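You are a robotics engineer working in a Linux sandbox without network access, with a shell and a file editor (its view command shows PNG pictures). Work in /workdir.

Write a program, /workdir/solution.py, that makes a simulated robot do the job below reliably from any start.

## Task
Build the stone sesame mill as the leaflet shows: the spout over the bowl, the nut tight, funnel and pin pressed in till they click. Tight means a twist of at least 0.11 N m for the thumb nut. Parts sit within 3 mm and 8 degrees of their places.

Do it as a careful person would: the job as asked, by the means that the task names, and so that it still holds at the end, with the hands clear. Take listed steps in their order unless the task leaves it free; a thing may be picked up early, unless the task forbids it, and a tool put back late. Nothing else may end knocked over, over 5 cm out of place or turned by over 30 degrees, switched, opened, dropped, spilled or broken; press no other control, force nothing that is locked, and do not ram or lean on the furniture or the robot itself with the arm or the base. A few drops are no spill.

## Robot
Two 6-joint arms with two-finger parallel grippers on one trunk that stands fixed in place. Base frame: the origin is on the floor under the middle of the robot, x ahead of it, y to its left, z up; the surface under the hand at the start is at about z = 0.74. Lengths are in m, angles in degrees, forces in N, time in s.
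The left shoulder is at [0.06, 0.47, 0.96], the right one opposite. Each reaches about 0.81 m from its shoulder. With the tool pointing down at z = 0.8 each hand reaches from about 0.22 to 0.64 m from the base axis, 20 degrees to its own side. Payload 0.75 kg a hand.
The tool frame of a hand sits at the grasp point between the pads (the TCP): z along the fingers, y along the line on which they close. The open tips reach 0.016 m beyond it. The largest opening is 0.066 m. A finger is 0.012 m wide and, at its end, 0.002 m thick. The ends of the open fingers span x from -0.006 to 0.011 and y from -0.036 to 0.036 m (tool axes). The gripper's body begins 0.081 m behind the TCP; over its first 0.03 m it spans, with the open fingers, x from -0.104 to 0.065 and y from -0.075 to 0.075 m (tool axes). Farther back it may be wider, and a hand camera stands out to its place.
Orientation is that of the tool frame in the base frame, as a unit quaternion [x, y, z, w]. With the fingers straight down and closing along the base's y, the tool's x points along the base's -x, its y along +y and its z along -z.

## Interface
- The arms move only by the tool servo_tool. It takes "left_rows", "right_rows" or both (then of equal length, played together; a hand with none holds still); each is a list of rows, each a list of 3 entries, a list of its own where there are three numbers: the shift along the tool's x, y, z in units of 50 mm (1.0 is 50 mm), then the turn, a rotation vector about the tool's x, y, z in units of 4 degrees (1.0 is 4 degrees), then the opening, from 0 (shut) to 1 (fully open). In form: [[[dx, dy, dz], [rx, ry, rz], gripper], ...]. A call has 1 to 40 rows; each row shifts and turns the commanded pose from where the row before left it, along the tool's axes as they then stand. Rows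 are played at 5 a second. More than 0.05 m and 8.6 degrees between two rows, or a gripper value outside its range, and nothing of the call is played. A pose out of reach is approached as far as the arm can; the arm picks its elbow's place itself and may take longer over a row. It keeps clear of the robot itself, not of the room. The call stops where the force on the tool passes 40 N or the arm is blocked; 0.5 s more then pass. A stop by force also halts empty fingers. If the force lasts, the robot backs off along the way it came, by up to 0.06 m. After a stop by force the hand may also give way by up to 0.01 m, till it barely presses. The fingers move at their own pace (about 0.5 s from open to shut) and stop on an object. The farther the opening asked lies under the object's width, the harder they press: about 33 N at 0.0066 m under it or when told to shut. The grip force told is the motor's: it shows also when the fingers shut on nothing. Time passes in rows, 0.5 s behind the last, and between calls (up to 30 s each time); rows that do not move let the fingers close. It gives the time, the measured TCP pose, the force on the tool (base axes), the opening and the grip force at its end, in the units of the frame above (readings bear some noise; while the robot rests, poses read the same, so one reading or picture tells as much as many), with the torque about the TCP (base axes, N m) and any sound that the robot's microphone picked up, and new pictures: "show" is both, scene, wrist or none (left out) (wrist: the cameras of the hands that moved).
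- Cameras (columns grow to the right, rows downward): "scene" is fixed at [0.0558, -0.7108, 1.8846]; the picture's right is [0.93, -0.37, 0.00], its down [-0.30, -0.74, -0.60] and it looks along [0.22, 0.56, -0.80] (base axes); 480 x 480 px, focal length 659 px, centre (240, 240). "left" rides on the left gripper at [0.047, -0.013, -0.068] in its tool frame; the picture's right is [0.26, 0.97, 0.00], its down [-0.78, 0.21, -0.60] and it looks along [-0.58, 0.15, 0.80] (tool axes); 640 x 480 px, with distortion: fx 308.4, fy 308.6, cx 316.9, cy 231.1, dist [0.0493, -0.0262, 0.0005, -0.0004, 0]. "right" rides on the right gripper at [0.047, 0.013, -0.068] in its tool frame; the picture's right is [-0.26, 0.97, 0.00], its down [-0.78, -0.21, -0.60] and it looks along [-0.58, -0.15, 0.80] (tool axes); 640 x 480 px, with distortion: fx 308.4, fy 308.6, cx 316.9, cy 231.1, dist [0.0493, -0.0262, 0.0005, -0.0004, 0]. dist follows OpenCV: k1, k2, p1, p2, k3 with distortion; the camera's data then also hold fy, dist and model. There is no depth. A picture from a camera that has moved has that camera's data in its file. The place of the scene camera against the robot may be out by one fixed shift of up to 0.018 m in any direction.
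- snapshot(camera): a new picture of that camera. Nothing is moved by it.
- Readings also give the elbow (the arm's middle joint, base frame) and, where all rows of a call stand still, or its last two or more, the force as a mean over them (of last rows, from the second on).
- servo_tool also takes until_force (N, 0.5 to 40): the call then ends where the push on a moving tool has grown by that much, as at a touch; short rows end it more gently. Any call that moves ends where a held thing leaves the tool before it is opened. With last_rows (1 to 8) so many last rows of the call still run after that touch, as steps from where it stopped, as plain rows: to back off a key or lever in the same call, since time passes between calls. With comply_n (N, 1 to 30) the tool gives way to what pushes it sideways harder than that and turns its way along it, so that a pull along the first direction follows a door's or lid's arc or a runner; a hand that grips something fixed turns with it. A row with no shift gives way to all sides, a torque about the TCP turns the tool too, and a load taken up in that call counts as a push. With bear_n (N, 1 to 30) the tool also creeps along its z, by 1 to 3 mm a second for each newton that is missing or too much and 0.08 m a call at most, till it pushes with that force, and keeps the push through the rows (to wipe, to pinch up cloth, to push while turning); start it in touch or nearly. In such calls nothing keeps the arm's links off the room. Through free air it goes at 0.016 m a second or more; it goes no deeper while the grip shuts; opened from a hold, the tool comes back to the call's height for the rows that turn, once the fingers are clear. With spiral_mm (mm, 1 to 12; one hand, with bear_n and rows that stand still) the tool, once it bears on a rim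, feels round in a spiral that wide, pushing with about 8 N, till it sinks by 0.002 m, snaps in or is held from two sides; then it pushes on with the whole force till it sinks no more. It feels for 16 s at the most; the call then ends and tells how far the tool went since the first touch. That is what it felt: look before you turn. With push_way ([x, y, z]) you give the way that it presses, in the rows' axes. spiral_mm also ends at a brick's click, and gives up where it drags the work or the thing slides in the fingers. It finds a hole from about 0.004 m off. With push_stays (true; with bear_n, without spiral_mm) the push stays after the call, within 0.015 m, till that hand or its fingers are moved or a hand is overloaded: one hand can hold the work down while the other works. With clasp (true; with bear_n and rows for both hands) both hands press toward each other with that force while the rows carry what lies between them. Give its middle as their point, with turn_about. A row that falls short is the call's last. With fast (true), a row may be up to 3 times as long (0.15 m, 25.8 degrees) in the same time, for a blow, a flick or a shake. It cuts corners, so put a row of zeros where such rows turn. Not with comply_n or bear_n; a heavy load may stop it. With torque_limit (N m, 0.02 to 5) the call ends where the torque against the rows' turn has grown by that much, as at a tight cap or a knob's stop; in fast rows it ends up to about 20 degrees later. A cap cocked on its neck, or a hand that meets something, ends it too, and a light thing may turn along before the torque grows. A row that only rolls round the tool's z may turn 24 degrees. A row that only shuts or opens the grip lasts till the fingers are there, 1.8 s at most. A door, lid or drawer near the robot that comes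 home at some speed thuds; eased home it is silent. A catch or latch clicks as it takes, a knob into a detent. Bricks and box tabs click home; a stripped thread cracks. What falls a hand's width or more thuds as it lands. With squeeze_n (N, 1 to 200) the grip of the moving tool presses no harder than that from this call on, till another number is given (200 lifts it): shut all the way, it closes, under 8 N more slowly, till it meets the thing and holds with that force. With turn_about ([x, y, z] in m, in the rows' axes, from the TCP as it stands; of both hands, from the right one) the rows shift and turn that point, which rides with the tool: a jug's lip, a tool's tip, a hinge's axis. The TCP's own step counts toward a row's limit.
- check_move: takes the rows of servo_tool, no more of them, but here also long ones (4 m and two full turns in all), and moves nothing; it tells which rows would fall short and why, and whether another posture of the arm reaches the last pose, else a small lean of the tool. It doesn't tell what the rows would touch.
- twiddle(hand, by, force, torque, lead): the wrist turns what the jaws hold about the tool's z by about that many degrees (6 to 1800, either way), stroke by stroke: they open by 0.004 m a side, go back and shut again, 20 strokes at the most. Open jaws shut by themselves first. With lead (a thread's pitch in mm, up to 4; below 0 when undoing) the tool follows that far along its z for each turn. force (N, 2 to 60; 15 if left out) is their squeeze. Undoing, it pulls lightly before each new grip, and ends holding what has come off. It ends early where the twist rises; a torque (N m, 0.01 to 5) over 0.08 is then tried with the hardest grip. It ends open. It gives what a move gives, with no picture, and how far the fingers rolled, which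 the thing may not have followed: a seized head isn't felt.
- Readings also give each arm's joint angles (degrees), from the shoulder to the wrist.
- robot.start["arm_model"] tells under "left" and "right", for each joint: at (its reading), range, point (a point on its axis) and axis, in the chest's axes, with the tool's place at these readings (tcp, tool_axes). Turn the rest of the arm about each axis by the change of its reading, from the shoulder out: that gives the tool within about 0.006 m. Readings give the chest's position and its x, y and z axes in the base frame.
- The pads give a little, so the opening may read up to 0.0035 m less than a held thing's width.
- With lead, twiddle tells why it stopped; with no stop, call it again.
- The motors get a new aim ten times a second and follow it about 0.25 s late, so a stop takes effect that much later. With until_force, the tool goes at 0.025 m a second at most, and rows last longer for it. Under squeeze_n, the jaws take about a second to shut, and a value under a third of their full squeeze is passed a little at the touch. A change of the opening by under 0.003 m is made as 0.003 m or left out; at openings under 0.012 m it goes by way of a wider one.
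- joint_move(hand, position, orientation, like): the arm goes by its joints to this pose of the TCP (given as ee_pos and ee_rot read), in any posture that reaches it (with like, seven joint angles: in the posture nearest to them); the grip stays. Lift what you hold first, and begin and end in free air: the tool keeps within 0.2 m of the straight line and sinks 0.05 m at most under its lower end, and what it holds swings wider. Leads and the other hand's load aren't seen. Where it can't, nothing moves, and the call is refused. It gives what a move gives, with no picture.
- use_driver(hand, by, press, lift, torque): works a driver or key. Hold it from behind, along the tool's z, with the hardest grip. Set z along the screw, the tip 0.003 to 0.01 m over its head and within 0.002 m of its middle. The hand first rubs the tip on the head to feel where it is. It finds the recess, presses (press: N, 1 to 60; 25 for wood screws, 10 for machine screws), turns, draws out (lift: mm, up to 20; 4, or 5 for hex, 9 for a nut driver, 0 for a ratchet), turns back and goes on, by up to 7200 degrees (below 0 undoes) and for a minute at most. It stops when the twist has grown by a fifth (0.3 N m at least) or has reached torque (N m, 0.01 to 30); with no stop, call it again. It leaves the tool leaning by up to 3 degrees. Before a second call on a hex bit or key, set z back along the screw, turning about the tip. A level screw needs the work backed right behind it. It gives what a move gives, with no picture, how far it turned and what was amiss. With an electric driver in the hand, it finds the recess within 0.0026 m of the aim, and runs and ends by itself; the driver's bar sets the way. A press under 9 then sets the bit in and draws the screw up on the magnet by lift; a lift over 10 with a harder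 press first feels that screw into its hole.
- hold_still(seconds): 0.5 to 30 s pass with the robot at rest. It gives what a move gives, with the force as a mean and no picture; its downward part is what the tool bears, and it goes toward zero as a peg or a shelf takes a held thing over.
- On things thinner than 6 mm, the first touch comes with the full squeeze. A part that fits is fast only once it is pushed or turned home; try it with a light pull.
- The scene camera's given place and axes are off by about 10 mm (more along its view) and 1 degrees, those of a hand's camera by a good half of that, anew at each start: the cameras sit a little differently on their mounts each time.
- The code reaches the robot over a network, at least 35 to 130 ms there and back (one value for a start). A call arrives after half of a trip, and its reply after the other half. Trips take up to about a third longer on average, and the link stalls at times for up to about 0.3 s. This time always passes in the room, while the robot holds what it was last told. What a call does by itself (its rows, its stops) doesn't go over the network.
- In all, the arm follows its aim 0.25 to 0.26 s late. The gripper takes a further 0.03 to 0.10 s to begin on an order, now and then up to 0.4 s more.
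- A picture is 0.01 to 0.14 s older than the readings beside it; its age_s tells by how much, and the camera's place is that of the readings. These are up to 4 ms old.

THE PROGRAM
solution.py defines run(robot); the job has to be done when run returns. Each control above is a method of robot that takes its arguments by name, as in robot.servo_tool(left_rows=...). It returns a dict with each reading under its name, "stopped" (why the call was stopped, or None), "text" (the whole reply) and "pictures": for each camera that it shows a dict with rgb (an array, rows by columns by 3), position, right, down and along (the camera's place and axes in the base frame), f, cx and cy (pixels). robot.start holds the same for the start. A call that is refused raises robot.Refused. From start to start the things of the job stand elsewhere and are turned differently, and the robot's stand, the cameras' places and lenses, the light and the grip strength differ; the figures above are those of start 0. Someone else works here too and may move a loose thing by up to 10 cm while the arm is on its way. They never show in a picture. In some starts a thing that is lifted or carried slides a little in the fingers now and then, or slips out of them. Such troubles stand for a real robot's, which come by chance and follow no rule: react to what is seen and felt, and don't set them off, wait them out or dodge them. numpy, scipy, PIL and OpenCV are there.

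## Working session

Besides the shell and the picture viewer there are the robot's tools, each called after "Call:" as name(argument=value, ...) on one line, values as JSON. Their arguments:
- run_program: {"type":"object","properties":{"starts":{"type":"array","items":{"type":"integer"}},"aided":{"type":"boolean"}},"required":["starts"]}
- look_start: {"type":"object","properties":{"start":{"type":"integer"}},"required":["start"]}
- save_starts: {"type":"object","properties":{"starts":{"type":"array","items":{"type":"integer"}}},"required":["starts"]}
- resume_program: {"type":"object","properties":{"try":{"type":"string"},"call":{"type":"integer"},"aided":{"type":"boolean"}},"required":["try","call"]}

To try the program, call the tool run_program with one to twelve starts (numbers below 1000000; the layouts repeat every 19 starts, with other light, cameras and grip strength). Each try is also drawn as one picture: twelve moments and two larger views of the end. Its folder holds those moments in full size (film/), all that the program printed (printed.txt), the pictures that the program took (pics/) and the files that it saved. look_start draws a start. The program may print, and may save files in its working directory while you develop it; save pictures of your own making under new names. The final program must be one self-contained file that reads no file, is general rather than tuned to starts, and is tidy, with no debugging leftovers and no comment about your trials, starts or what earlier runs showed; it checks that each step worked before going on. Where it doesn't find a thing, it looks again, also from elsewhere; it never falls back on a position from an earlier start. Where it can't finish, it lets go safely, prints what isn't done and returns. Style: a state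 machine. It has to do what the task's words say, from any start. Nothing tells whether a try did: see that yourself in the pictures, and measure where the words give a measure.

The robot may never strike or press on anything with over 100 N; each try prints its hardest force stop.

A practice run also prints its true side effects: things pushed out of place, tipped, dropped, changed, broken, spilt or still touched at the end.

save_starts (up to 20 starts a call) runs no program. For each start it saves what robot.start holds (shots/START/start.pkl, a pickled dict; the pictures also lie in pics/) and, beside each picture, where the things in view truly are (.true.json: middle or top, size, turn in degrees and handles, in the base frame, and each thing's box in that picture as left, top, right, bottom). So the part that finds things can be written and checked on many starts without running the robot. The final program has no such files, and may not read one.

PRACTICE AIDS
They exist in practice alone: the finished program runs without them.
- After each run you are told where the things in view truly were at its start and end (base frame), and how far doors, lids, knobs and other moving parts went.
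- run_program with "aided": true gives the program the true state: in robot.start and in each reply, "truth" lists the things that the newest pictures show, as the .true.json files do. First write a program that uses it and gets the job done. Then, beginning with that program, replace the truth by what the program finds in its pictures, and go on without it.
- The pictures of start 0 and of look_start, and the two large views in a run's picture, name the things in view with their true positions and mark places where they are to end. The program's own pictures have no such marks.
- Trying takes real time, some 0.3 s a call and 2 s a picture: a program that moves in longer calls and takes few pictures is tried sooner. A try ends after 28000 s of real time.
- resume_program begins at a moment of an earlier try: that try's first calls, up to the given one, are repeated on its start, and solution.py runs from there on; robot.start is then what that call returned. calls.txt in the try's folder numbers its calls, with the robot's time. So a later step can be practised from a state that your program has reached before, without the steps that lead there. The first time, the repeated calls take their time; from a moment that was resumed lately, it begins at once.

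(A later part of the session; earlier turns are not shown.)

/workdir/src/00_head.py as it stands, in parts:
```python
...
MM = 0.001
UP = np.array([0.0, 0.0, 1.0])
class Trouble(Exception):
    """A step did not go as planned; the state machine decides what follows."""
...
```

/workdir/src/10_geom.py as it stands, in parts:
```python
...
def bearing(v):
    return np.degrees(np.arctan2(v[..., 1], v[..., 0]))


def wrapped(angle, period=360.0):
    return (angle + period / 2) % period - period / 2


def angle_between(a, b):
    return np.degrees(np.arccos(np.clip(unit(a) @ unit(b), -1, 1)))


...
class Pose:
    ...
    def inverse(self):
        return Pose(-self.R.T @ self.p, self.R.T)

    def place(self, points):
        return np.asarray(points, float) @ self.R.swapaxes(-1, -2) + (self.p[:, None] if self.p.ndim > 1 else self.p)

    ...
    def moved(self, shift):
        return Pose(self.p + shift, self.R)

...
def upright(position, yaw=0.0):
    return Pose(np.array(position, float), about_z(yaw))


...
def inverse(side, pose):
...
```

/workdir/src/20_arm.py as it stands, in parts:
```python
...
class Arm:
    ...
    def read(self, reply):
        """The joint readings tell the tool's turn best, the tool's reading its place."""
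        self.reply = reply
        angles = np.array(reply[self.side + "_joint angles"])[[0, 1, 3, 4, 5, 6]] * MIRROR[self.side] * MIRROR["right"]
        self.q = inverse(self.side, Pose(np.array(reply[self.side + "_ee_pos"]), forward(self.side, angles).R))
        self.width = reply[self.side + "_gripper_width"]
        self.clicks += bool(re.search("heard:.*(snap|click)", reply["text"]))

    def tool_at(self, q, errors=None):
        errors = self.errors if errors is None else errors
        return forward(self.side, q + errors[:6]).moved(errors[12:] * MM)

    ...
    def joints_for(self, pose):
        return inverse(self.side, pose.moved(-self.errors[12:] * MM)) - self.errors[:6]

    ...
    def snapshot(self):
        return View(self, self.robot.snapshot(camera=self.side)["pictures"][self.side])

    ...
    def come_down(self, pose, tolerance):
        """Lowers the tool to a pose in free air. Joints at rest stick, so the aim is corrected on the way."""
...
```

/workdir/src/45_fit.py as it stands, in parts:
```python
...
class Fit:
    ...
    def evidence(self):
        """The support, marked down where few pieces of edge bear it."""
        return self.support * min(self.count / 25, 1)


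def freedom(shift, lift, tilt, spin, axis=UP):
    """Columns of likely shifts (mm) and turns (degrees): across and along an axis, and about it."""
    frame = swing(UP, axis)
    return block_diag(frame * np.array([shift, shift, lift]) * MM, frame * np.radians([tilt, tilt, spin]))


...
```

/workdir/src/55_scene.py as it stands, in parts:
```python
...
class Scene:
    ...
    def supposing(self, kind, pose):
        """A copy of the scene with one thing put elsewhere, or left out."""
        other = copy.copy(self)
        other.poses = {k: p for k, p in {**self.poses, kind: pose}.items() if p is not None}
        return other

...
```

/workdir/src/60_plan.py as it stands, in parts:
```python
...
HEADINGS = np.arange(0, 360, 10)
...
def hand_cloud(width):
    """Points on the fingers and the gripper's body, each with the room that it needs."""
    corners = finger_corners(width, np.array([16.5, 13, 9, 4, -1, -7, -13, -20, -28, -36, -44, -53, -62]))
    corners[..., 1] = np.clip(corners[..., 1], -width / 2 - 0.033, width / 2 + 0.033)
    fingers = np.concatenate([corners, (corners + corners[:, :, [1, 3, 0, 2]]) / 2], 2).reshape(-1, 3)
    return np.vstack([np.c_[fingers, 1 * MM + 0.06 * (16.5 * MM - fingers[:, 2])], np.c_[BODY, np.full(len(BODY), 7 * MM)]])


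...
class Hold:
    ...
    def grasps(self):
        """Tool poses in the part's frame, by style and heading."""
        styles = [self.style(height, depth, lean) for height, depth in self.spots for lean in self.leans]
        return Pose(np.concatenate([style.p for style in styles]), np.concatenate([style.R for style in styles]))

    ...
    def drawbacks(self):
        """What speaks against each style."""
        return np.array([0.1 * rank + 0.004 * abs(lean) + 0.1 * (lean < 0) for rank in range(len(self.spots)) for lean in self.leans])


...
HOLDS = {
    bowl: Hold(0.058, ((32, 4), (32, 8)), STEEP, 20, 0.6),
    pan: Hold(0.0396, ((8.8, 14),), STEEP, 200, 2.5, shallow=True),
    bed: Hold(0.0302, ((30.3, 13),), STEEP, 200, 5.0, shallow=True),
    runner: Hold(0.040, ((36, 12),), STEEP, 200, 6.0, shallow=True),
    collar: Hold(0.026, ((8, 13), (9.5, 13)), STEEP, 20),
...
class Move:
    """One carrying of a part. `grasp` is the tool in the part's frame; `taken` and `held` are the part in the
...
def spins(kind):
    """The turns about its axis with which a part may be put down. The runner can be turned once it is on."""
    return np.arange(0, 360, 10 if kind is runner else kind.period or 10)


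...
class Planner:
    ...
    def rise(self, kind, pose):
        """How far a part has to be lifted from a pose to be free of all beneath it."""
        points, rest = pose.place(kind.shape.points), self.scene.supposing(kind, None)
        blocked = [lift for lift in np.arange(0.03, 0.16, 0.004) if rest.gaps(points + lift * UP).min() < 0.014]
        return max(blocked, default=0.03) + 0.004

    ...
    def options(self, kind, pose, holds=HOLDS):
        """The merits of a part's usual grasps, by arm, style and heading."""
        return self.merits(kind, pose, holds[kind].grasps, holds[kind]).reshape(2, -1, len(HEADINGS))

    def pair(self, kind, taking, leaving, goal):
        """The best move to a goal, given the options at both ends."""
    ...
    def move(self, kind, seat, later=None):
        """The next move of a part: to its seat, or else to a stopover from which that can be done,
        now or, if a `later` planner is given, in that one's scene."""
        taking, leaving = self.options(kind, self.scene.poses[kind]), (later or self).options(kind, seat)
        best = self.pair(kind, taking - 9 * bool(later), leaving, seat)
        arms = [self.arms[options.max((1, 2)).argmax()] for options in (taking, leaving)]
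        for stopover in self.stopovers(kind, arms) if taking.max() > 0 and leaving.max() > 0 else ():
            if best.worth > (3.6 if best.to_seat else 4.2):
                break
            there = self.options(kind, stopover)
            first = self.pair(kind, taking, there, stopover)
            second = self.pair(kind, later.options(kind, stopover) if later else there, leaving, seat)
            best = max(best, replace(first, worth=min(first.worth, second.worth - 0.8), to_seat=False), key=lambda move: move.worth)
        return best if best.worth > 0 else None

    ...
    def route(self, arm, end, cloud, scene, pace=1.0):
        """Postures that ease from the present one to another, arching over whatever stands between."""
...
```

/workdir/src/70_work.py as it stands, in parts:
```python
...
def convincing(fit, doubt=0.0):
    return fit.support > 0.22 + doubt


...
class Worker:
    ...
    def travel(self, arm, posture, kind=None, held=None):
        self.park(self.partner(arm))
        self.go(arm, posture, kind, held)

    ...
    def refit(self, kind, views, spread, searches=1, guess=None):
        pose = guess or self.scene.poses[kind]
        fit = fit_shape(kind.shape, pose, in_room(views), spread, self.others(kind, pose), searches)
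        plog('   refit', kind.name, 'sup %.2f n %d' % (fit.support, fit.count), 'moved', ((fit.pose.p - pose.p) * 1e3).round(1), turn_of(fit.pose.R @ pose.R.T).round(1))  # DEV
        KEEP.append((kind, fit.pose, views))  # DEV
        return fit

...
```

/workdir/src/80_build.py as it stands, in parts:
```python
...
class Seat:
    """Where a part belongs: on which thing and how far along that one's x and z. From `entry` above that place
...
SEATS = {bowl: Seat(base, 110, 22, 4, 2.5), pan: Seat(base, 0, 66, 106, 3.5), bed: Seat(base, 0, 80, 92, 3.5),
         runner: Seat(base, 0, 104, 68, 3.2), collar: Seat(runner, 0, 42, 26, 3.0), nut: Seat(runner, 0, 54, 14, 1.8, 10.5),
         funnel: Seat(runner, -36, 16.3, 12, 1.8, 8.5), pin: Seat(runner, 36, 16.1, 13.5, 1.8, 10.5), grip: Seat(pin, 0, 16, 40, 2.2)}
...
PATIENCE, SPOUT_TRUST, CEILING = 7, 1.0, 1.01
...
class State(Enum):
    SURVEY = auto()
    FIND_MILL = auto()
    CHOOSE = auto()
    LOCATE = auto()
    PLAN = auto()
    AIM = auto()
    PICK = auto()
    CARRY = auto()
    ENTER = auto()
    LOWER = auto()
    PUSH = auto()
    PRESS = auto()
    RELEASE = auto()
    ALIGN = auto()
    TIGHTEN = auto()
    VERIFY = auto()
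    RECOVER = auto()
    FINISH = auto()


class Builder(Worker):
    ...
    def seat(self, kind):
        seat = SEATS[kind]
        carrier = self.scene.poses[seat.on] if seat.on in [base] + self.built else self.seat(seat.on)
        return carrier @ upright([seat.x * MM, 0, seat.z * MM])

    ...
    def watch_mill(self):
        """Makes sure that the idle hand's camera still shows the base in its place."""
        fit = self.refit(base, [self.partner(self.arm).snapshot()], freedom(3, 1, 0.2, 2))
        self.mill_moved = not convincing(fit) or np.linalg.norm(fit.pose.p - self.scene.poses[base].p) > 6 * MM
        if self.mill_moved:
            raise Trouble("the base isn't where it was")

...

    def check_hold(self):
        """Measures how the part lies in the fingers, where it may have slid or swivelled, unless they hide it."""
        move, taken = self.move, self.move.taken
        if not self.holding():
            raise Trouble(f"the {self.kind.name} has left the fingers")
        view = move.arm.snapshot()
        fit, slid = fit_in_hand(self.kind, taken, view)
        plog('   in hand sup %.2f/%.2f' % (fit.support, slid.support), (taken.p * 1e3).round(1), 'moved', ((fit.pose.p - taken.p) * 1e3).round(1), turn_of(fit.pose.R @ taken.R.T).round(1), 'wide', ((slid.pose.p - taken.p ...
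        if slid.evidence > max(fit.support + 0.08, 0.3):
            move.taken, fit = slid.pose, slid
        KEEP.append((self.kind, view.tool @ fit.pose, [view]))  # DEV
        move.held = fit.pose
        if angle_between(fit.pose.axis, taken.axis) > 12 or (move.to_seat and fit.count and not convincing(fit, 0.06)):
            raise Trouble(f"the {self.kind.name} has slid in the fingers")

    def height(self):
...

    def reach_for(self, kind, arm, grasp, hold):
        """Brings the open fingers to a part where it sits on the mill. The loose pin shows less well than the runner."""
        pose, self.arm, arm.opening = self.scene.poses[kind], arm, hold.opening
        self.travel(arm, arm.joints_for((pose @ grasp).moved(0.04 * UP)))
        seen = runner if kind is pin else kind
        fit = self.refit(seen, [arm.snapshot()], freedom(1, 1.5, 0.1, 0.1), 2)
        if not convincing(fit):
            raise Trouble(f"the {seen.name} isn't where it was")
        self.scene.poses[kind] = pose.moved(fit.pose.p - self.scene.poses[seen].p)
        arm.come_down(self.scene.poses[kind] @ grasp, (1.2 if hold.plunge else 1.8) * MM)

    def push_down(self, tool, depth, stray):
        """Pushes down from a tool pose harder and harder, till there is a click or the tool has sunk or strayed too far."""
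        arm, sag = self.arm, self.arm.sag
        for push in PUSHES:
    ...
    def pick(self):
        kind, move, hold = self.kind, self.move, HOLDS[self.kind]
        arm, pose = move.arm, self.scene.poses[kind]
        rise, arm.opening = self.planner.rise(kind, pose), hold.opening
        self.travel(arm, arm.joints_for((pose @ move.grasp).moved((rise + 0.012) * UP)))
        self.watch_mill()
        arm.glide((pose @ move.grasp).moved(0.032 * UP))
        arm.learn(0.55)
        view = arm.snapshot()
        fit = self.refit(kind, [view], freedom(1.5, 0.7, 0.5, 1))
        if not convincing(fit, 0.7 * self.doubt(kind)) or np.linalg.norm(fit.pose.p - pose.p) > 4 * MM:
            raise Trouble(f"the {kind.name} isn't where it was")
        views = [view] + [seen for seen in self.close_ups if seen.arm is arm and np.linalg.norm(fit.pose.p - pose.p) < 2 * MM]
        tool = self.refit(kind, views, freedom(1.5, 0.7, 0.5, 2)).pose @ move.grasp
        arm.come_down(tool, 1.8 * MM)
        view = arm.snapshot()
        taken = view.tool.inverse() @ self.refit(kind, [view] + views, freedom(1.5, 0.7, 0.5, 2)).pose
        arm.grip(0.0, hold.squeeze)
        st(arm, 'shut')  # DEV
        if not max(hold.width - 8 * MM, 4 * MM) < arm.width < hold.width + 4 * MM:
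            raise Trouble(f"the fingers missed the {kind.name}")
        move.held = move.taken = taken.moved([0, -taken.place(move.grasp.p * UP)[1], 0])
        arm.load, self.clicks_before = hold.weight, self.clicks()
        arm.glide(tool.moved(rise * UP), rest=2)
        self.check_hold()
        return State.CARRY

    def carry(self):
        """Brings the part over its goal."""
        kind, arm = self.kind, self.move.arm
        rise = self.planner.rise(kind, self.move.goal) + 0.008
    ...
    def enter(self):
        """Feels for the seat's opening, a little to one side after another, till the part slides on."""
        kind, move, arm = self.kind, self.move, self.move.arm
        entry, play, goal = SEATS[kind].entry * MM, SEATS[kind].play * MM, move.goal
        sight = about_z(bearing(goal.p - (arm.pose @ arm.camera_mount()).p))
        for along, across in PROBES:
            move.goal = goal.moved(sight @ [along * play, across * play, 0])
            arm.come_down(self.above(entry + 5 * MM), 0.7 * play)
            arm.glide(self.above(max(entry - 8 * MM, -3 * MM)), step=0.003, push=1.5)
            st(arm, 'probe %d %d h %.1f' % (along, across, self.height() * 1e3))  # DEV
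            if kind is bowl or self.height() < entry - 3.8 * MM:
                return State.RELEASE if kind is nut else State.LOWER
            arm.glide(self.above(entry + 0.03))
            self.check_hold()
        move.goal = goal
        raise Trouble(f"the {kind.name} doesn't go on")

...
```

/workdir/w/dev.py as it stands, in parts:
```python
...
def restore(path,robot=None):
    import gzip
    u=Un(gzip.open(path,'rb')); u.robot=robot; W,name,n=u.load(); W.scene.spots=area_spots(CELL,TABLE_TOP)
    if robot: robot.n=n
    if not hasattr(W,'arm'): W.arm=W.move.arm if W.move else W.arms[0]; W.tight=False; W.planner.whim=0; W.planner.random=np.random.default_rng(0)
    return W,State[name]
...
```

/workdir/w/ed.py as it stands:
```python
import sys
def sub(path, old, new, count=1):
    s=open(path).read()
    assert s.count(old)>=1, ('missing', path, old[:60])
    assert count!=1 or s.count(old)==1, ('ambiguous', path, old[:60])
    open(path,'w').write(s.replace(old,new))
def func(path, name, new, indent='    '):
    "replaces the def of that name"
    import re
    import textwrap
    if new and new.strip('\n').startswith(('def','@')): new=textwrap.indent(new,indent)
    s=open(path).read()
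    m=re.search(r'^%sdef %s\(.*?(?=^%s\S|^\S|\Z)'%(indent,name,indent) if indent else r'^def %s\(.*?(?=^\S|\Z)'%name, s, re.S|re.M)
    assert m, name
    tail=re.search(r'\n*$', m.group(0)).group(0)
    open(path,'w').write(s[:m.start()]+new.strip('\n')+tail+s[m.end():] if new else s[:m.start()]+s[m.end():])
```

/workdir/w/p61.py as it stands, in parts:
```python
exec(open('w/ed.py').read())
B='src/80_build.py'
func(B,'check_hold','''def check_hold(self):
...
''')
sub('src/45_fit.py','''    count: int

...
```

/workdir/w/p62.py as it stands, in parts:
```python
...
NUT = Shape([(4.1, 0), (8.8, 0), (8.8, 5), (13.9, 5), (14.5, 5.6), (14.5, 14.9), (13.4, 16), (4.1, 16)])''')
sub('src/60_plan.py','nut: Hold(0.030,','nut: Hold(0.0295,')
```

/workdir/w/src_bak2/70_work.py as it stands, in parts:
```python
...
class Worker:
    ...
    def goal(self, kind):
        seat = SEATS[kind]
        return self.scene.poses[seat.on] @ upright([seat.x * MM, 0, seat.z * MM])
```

```bash
cd /workdir; export OMP_NUM_THREADS=1; cat > w/p63.py <<'E'
exec(open('w/ed.py').read())
B='src/80_build.py'; P='src/60_plan.py'
sub(B,'nut: Seat(runner, 0, 54, 14, 1.8, 10.5)','nut: Seat(runner, 0, 55.3, 13.4, 1.8, 10)')
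sub('src/45_fit.py','self.count / 25','self.count / 33')
sub(B,'''    CARRY = auto()
''','''    CARRY = auto()
    STEER = auto()
''')
sub(B,'''    def check_hold(self):
        """Measures how the part lies in the fingers, where it may have slid or swivelled, unless they hide it."""
''','''    def swivelled(self):
        """Measures how the part lies in the fingers, unless they hide it, and tells whether it has turned much in them."""
''')
sub(B,'''        if angle_between(fit.pose.axis, taken.axis) > 12 or (move.to_seat and fit.count and not convincing(fit, 0.06)):
            raise Trouble(f"the {self.kind.name} has slid in the fingers")
''','''        if move.to_seat and fit.count and not convincing(fit, 0.06):
            raise Trouble(f"the {self.kind.name} has slid in the fingers")
        return angle_between(fit.pose.axis, taken.axis) > 12
''')
sub(B,'''        self.check_hold()
        return State.CARRY
''','''        return State.STEER if self.swivelled() else State.CARRY
''')
sub(B,'''        self.check_hold()
        if not self.move.to_seat:
            return State.LOWER
        self.watch_mill()
        return State.ENTER
''','''        if self.swivelled():
            return State.STEER
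        if not self.move.to_seat:
            return State.LOWER
        self.watch_mill()
        return State.ENTER

    def steer(self):
        """Fits the end of the move to the way in which the part has come to lie in the fingers."""
        self.troubles[self.kind] += 1
        tool = self.planner.leaving(self.kind, self.arm, self.move.held, self.move.goal)
        if tool is None or self.troubles[self.kind] > PATIENCE:
            raise Trouble(f"the {self.kind.name} has swivelled in the fingers")
        self.move.goal = tool @ self.move.held
        return State.CARRY
''')
sub(B,'''            self.check_hold()
        move.goal = goal
        raise''','''            move.goal = goal
            if self.swivelled():
                return State.STEER
        raise''')
func(B,'reach_for','''def reach_for(self, kind, arm, grasp, hold):
    """Brings the open fingers to a part where it sits on the mill. If it shows badly, the runner is gone by."""
    pose, self.arm, arm.opening = self.scene.poses[kind], arm, hold.opening
    self.travel(arm, arm.joints_for((pose @ grasp).moved(0.04 * UP)))
    views = [arm.snapshot()]
    for seen in (kind, runner):
        fit = self.refit(seen, views, freedom(1, 1.5, 0.1, 0.1), 2)
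        if seen is not pin and fit.count > 20:
            break
    if not convincing(fit):
        raise Trouble(f"the {seen.name} isn't where it was")
    self.scene.poses[kind] = pose.moved(fit.pose.p - self.scene.poses[seen].p)
    arm.come_down(self.scene.poses[kind] @ grasp, (1.2 if hold.plunge else 1.8) * MM)
''')
sub(P,'''        return np.array([0.1 * rank + 0.004 * abs(lean) + 0.1 * (lean < 0) for rank in range(len(self.spots)) for lean in self.leans])
''','''        return np.array([0.1 * rank + (0.004 + 0.001 * self.weight) * abs(lean) + 0.1 * (lean < 0)
                         for rank in range(len(self.spots)) for lean in self.leans])
''')
func(P,'pair','''def pair(self, kind, start, taking, goal, leaving):
    """The best move from a start to a goal, given the options at both ends. A heavy part that tips on its way may swivel."""
    hold = HOLDS[kind]
    ends = (np.arange(len(HEADINGS))[:, None] + spins(kind) // 10) % len(HEADINGS)
    worth = taking[..., None] + leaving[..., ends] - hold.drawbacks[:, None, None]
    worth -= 0.002 * np.abs(wrapped(spins(kind), kind.period or 10))
    for arm, worths in zip(self.arms, worth) if hold.weight else ():
        first, last = (arm.joints_for(pose @ hold.grasps).reshape(-1, len(HEADINGS), 6) for pose in (start, goal))
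        halfway = arm.tool_at(((first[:, :, None] + last[:, ends]) / 2).reshape(-1, 6))
        level = (halfway.R[:, 2] * hold.grasps.R[:, 2].repeat(len(spins(kind)), 0)).sum(1)
        worths -= 0.006 * hold.weight * np.maximum(np.degrees(np.arccos(level.clip(-1, 1))) - 6, 0).reshape(worths.shape)
    arm, style, heading, k = np.unravel_index(worth.argmax(), worth.shape)
    return Move(worth.max(), self.arms[arm], hold.grasps[style * len(HEADINGS) + heading], goal @ upright([0, 0, 0], spins(kind)[k]))
''')
sub(P,'''        taking, leaving = self.options(kind, self.scene.poses[kind]), (later or self).options(kind, seat)
        best = self.pair(kind, taking - 9 * bool(later), leaving, seat)
''','''        start = self.scene.poses[kind]
        taking, leaving = self.options(kind, start), (later or self).options(kind, seat)
        best = self.pair(kind, start, taking - 9 * bool(later), seat, leaving)
''')
sub(P,'''            first = self.pair(kind, taking, there, stopover)
            second = self.pair(kind, later.options(kind, stopover) if later else there, leaving, seat)
''','''            first = self.pair(kind, start, taking, stopover, there)
            second = self.pair(kind, stopover, later.options(kind, stopover) if later else there, seat, leaving)
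''')
E
python w/p63.py; grep -n "check_hold" src/*.py; cat > w/t35.py <<'E'
exec(open('/workdir/w/L.py').read())
for d in sorted(glob.glob('runs/035_start*'))[:-1]+sorted(glob.glob('runs/034_start*'))[:3]+sorted(glob.glob('runs/034_start*'))[4:7]+sorted(glob.glob('runs/034_start*'))[8:]:
  out=[]
  for name in ('catch','furrowed','runner'):
    ck=sorted(glob.glob(f'{d}/ck/*_PLAN_{name}.pkl'),key=lambda s:int(s.split('/')[-1].split('_')[0]))
    if not ck: continue
    W,s=restore(ck[0]); kind=W.kind; m=W.planner.move(kind,W.seat(kind))
    if m is None: out.append(name+' NONE'); continue
    arm=m.arm; held=m.grasp.inverse()
    pose=W.scene.poses[kind]; start=arm.joints_for((pose@m.grasp).moved(.04*UP)); end=arm.joints_for((m.goal@m.grasp).moved(W.planner.rise(kind,m.goal)*UP)); arm.goal=start
    cloud=np.vstack([hand_cloud(.04), np.pad(held.place(kind.shape.points), ((0, 0), (0, 1)))])
    P=W.planner.route(arm,end,cloud,W.scene.supposing(kind,None),.6); T=arm.tool_at(P)@held
    out.append('%s %.1f%s%s lean %2.0f rows %d tilt %2.0f spin %4.0f'%(name[:3],m.worth,arm.side[0],' ' if m.to_seat else '*',angle_between(m.grasp.axis,-UP),len(P),np.degrees(np.arccos(T.R[:,2,2].min())),wrapped(bearing(W.seat(kind).R.T@m.goal.R[:,0]))))
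  print(d[5:],' | '.join(out))
E
python w/t35.py
```

```text
035_start72 cat 4.1l  lean 35 rows 55 tilt 35 spin    0 | fur 5.1l  lean 45 rows 27 tilt  8 spin -180 | run 5.4l  lean 45 rows 21 tilt  5 spin    0
035_start76 cat 5.0l  lean 28 rows 33 tilt 11 spin    0 | fur 5.3l  lean 40 rows 25 tilt  8 spin -180 | run 5.4l  lean 35 rows 17 tilt  4 spin  -70
035_start82 cat 4.6l  lean 28 rows 57 tilt 22 spin   -0 | fur 5.2l  lean 40 rows 28 tilt  5 spin    0 | run 5.4l  lean 40 rows 21 tilt  1 spin   40
035_start83 cat 5.1l  lean 28 rows 18 tilt  7 spin    0 | fur 5.4l  lean 20 rows 29 tilt  2 spin    0 | run 5.7l  lean 28 rows 17 tilt  6 spin    0
035_start84 cat 4.3l  lean 45 rows 37 tilt 21 spin    0 | fur 4.6l  lean 55 rows 28 tilt  6 spin -180 | run 5.0l  lean 55 rows 20 tilt  5 spin   80
035_start85 cat 5.1l  lean 28 rows 21 tilt  6 spin    0 | fur 5.4l  lean 28 rows 24 tilt 10 spin   90 | run 5.6l  lean 35 rows 16 tilt  5 spin   -0
035_start86 cat 5.1l  lean 28 rows 33 tilt  8 spin    0 | fur 5.3l  lean 40 rows 29 tilt  3 spin  -90 | run 5.5l  lean 35 rows 24 tilt  3 spin   30
035_start87 cat 4.9l  lean 28 rows 30 tilt 14 spin    0 | fur 5.3l  lean 35 rows 22 tilt  2 spin   90 | run 5.5l  lean 35 rows 23 tilt  4 spin   -0
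035_start88 cat 5.1l  lean 28 rows 21 tilt  7 spin    0 | fur 5.4l  lean 28 rows 21 tilt  4 spin   90 | run 5.6l  lean 28 rows 16 tilt  5 spin    0
035_start89 cat 5.1l  lean 28 rows 21 tilt  6 spin    0 | fur 5.4l  lean 35 rows 23 tilt  4 spin -180 | run 5.6l  lean 35 rows 17 tilt  4 spin    0
035_start90 cat 5.1l  lean 28 rows 26 tilt  5 spin    0 | fur 5.4l  lean 28 rows 28 tilt  4 spin   90 | run 5.7l  lean 28 rows 26 tilt  4 spin    0
034_start69 cat 5.1l  lean 28 rows 21 tilt  7 spin    0 | fur 5.4l  lean 28 rows 24 tilt 10 spin    0 | run 5.6l  lean 28 rows 16 tilt  5 spin    0
034_start70 cat 5.1l  lean 28 rows 21 tilt  6 spin    0 | fur 5.4l  lean 28 rows 23 tilt  4 spin -180 | run 5.6l  lean 35 rows 17 tilt  4 spin    0
034_start71 cat 5.1l  lean 28 rows 26 tilt  5 spin    0 | fur 5.4l  lean 28 rows 29 tilt  4 spin   90 | run 5.7l  lean 28 rows 26 tilt  4 spin    0
034_start73 cat 5.1l  lean 28 rows 22 tilt  7 spin    0 | fur 5.4l  lean 20 rows 25 tilt  4 spin    0 | run 5.7l  lean 28 rows 25 tilt  4 spin    0
034_start74 cat 5.1l  lean 28 rows 31 tilt  8 spin    0 | fur 5.3l  lean 35 rows 27 tilt  8 spin -180 | run 5.4l  lean 28 rows 19 tilt  4 spin  -50
034_start75 cat 4.9l  lean 45 rows 21 tilt  5 spin    0 | fur 5.1l  lean 55 rows 25 tilt  7 spin   90 | run 5.3l  lean 40 rows 20 tilt  3 spin   30
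034_start77 cat 4.2l* lean 10 rows 40 tilt  7 spin  -24 | fur 4.9l  lean 50 rows 28 tilt  3 spin   90 | run 5.2l  lean 55 rows 18 tilt  4 spin   10
034_start78 cat 5.0l  lean 35 rows 21 tilt  7 spin    0 | fur 5.2l  lean 50 rows 23 tilt  4 spin   90 | run 5.5l  lean 40 rows 17 tilt  5 spin   10
034_start79 cat 5.1l  lean 28 rows 22 tilt  6 spin    0 | fur 5.4l  lean 28 rows 23 tilt  6 spin   90 | run 5.5l  lean 20 rows 32 tilt  5 spin   80
034_start81 cat 5.0l  lean 35 rows 21 tilt  8 spin    0 | fur 5.3l  lean 35 rows 27 tilt  7 spin -180 | run 5.6l  lean 35 rows 19 tilt  6 spin  -10
```

```bash
cd /workdir; ls; wc -l src/*.py; cat w/mk.sh; cat w/resume.txt; grep -n "DEV" src/*.py | head -100
```

```text
pics
runs
shots
solution.py
src
start0
w
    32 src/00_head.py
   131 src/10_geom.py
   149 src/20_arm.py
    86 src/30_view.py
   114 src/35_calib.py
   108 src/40_shape.py
    85 src/42_parts.py
   147 src/45_fit.py
   252 src/50_find.py
   141 src/55_scene.py
   261 src/60_plan.py
   152 src/70_work.py
   598 src/80_build.py
  2256 total
#!/bin/bash
cat "$@" > /workdir/solution.py
src/20_arm.py:133:                st(self, 'down %.0f' % (height * 1e3))  # DEV
src/50_find.py:246:        self.log[:] = sorted([(middle_of(kind, f.pose).round(3).tolist(), round(float(s), 3), round(float(f.support), 2), round(float(f.support * s ** 0.5), 3)) for f, s in fits], key=lambda e: -e[3])[:4]  # DEV
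src/50_find.py:250:    log = []  # DEV
src/70_work.py:104:        plog('   refit', kind.name, 'sup %.2f n %d' % (fit.support, fit.count), 'moved', ((fit.pose.p - pose.p) * 1e3).round(1), turn_of(fit.pose.R @ pose.R.T).round(1))  # DEV
src/70_work.py:105:        KEEP.append((kind, fit.pose, views))  # DEV
src/70_work.py:113:        plog('   inspect', kind.name, arm.side, 'sup %.2f' % fit.support, 'moved', ((middle_of(kind, fit.pose) - middle_of(kind, guess)) * 1e3).round(1), 'tilt %.0f' % angle_between(fit.pose.axis, UP), 'yaw %.1f' % bearing(fit.pose.R[:, 0]), 'flecks %.3f' % fleck_depth(fit.pose, in_room(views)) if kind is runner else '', 'hover %.1f' % (1e3 * self.scene.hover(kind, fit.pose)), middle_of(kind, fit.pose).round(4), TRUTH.get(TN[kind], {}).get('centre'), TRUTH.get(TN[kind], {}).get('yaw'))  # DEV
src/70_work.py:114:        KEEP.append((kind, fit.pose, views))  # DEV
src/70_work.py:124:        plog('   seek', kind.name, finder.log)  # DEV
src/80_build.py:63:            plog(state.name, self.kind.name if self.kind else '', 'n', self.robot.n, 't %.0f' % (time.time() - T0))  # DEV
src/80_build.py:64:            checkpoint(self, state)  # DEV
src/80_build.py:68:                plog('TROUBLE', trouble)  # DEV
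src/80_build.py:155:        plog('   in hand sup %.2f/%.2f' % (fit.support, slid.support), (taken.p * 1e3).round(1), 'moved', ((fit.pose.p - taken.p) * 1e3).round(1), turn_of(fit.pose.R @ taken.R.T).round(1), 'wide', ((slid.pose.p - taken.p) * 1e3).round(1), turn_of(slid.pose.R @ taken.R.T).round(1), 'w %.1f' % (move.arm.width * 1e3), 'n', fit.count, slid.count)  # DEV
src/80_build.py:158:        KEEP.append((self.kind, view.tool @ fit.pose, [view]))  # DEV
src/80_build.py:204:            st(arm, 'push %d sunk %.1f' % (push, -gone[2] * 1e3))  # DEV
src/80_build.py:232:        plog('   on seat sup %.2f' % fit.support, ((fit.pose.p - seat.p) * 1e3).round(1), 'tilt %.1f' % angle_between(fit.pose.axis, UP))  # DEV
src/80_build.py:233:        KEEP.append((kind, fit.pose, views))  # DEV
src/80_build.py:276:        dumpviews('survey.pkl', self.arms, views + close, points=marks)  # DEV
src/80_build.py:285:            plog('   find', kind.name, finder.log, TRUTH.get(TN.get(kind), {}).get('centre'))  # DEV
src/80_build.py:327:        plog('   move %.1f' % self.move.worth, self.move.arm.side, self.move.to_seat, 'lean %.0f' % angle_between(self.move.grasp.axis, -UP), (self.move.grasp.p * 1e3).round(1))  # DEV
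src/80_build.py:344:        plog('   runner turned by %.1f' % self.turned_by(runner)) if carrier is runner else None  # DEV
src/80_build.py:368:        st(arm, 'shut')  # DEV
src/80_build.py:381:        st(arm, 'over')  # DEV
src/80_build.py:407:            st(arm, 'probe %d %d h %.1f' % (along, across, self.height() * 1e3))  # DEV
src/80_build.py:427:            st(arm, 'h %.1f stuck %d' % (self.height() * 1e3, stuck))  # DEV
src/80_build.py:433:        st(self.arm, 'pushed h %.1f' % (self.height() * 1e3))  # DEV
src/80_build.py:442:        st(arm, 'eased')  # DEV
src/80_build.py:458:        st(arm, 'aligned by %.1f' % angle)  # DEV
src/80_build.py:470:        plog('   pressing', arm.side, 'lean %.0f' % angle_between(grasp.axis, -UP), arm.joints_for(self.scene.poses[self.kind] @ grasp).round(0))  # DEV
src/80_build.py:499:        plog('   stroke', arm.side, len(run.p))  # DEV
src/80_build.py:504:            twists = []  # DEV
src/80_build.py:510:                twists.append(round(float(twist), 2))  # DEV
src/80_build.py:514:            st(arm, 'stroke h %.2f %s squeeze %.0f grip %s yaw %s' % (height * 1e3, twists, squeeze, arm.reply[arm.side + '_finger_force'], TRUTH.get('thumb nut', {}).get('yaw')))  # DEV
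src/80_build.py:544:        truth_rel(self, [kind, runner] if kind in (nut, funnel, pin, grip) else [kind])  # DEV
src/80_build.py:557:        plog('   turned by %.1f' % self.turned_by(pan if kind is pan else runner)) if kind in (pan, runner) + RIDERS else None  # DEV
src/80_build.py:596:        truth_rel(self, list(SEATS))  # DEV
```

```bash
cd /workdir; cat w/dev.py; cat w/e6.py
```

```text
import pickle, time, os, json
np.set_printoptions(precision=4, suppress=True, linewidth=170)
def plog(*a):
    with open('log.txt','a') as f: print(*a,file=f)
TRUTH={}
class Tap:
    "counts calls and keeps the truth"
    def __init__(s,robot):
        s.r=robot; s.start=robot.start; s.Refused=robot.Refused; s.n=0; s.note(robot.start); s.pics=[]
    def note(s,rep):
        for t in rep.get('truth',[]) or []: TRUTH[t['name']]=t
    def __getattr__(s,name):
        f=getattr(s.r,name)
        def call(**kw):
            if s.n>1500: raise RuntimeError('too many calls')
            rep=f(**kw); s.n+=1; s.note(rep)
            t=rep.get('text','')
            odd=[l for l in t.split('\n') if not l.startswith(('left_','right_','chest','time','taken')) and 'joints allow' not in l and 'stops so far' not in l]
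            if odd or rep.get('stopped'): plog('   call',s.n,name,odd or rep.get('stopped'))
            return rep
        return call
def strip(arm):
    a=object.__new__(Arm); a.__dict__.update({k:v for k,v in arm.__dict__.items() if k not in('robot','reply')}); return a
def dumpviews(name,arms,views,**extra):
    A={a.side:{k:v for k,v in a.__dict__.items() if k not in('robot','reply','mount')}|{'mount':(a.mount.p,a.mount.R)} for a in arms}
    V=[dict(side=v.arm.side,K=v.K,rgb=cv2.imencode('.png',v.rgb)[1],q=v.q,width=v.width) for v in views]
    pickle.dump(dict(arms=A,views=V,truth=dict(TRUTH),**extra),open(name,'wb'))
def loadviews(name):
    D=pickle.load(open(name,'rb')); arms={}
    for s,d in D['arms'].items():
        a=object.__new__(Arm); a.load=0; a.__dict__.update(d); a.mount=Pose(*d['mount']); arms[s]=a
    V=[]
    for d in D['views']:
        v=object.__new__(View); v.arm=arms[d['side']]; v.K=d['K']; v.rgb=cv2.imdecode(d['rgb'],1); v.q=d['q']; v.width=d['width']; V.append(v)
    return arms,V,D

T0=time.time(); KEEP=[]; HERE='/workdir/w/'
TN={bowl:'sesame bowl',pan:'catch pan',bed:'furrowed millstone',runner:'runner stone',collar:'brass collar',nut:'thumb nut',funnel:'copper funnel',pin:'handle pin',grip:'wooden grip'}
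KINDS={k.name:k for k in FIXED+LOOSE}
def st(arm,tag): plog('     ',tag,'lag',(arm.lag*1e3).round(1),'dq',(arm.q-arm.goal).round(2),'F',arm.reply[arm.side+'_force'],'M',arm.reply[arm.side+'_moment'],'w %.1f'%(arm.width*1e3),'n',arm.robot.n)
def truth_rel(W,kinds):
    if 'truth' not in W.robot.start: return
    W.robot.snapshot(camera='scene')
    if 'mill base' not in TRUTH: plog('   no base in truth'); return
    b=TRUTH['mill base']; B=upright(np.array(b['centre'])-about_z(b['yaw'])[:,0]*.035-[0,0,.086],b['yaw'])
    plog('   TRUTH base',b['centre'],b['yaw'],b['tilt'],*['| %s %s yaw %.0f tilt %d'%(n,(B.local(t['centre'])*1e3).round(0),wrapped(t['yaw']-b['yaw']),t['tilt']) for n,t in TRUTH.items() if n in [TN[k] for k in kinds]])
class Pk(pickle.Pickler):
    def persistent_id(s,o):
        if isinstance(o,Kind): return ('kind',o.name)
        if isinstance(o,Tap): return ('robot',)
        if isinstance(o,State): return ('state',o.name)
        if isinstance(o,type) and o.__name__ in ('Pose','Arm','Scene','Planner','Move','Builder','View','Fit'): return ('class',o.__name__)
class Un(pickle.Unpickler):
    robot=None
    def persistent_load(s,i): return KINDS[i[1]] if i[0]=='kind' else State[i[1]] if i[0]=='state' else s.robot if i[0]=='robot' else globals()[i[1]]
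def light(W):
    for a in W.arms: a.reply={k:v for k,v in a.reply.items() if k!='pictures'}
def checkpoint(W,state):
    if state.name in ('CHOOSE','TIGHTEN','ENTER','PRESS','FINISH','RECOVER','PLAN'):
        light(W); os.makedirs('ck',exist_ok=True)
        import gzip
        with gzip.open('ck/%d_%s_%s.pkl'%(W.robot.n,state.name,W.kind.name.split()[0] if W.kind else ''),'wb',1) as f:
            spots=W.scene.spots; W.scene.spots=None
            try: Pk(f).dump((W,state.name,W.robot.n))
            except Exception as e: plog('   no checkpoint',e)
            W.scene.spots=spots
def restore(path,robot=None):
    import gzip
    u=Un(gzip.open(path,'rb')); u.robot=robot; W,name,n=u.load(); W.scene.spots=area_spots(CELL,TABLE_TOP)
    if robot: robot.n=n
    if not hasattr(W,'arm'): W.arm=W.move.arm if W.move else W.arms[0]; W.tight=False; W.planner.whim=0; W.planner.random=np.random.default_rng(0)
    return W,State[name]
def dumpkeep(W):
    views=list({id(v):v for _,_,vs in KEEP for v in vs}.values())
    dumpviews('v.pkl',W.arms,views,keep=[(k.name,(p.p,p.R),[[id(x) for x in views].index(id(v)) for v in vs]) for k,p,vs in KEEP])
def sideviews(W):
    kind,arm=W.kind,W.move.arm
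    if kind not in (nut,funnel,pin,grip): return
    ob=W.partner(arm); sg=1 if ob.side=='right' else -1; vs=[]; part=arm.pose@W.move.held; W.scene.poses[kind]=part
    for tl in W.planner.vantages(ob,part.p,.2,[(10*sg,45),(-35*sg,45)]):
        W.go(ob,ob.joints_for(tl)); vs.append(ob.snapshot())
    W.park(ob); plog('   expected off',((part.p-W.move.goal.p)*1e3).round(1))
    W.refit(kind,vs,freedom(1.5,1.5,1,1),1); W.refit(SEATS[kind].on,vs,freedom(1,1,.2,.5),1)
def devrun(robot):
    robot=Tap(robot); path=open(HERE+'resume.txt').read().strip()
    W,state=restore(path,robot) if path else (Builder(robot),State.SURVEY)
    try: W.run(state)
    except Exception as e:
        import traceback; plog('CRASH',traceback.format_exc()); print('CRASH',repr(e))
    finally: dumpkeep(W)
run=devrun
```

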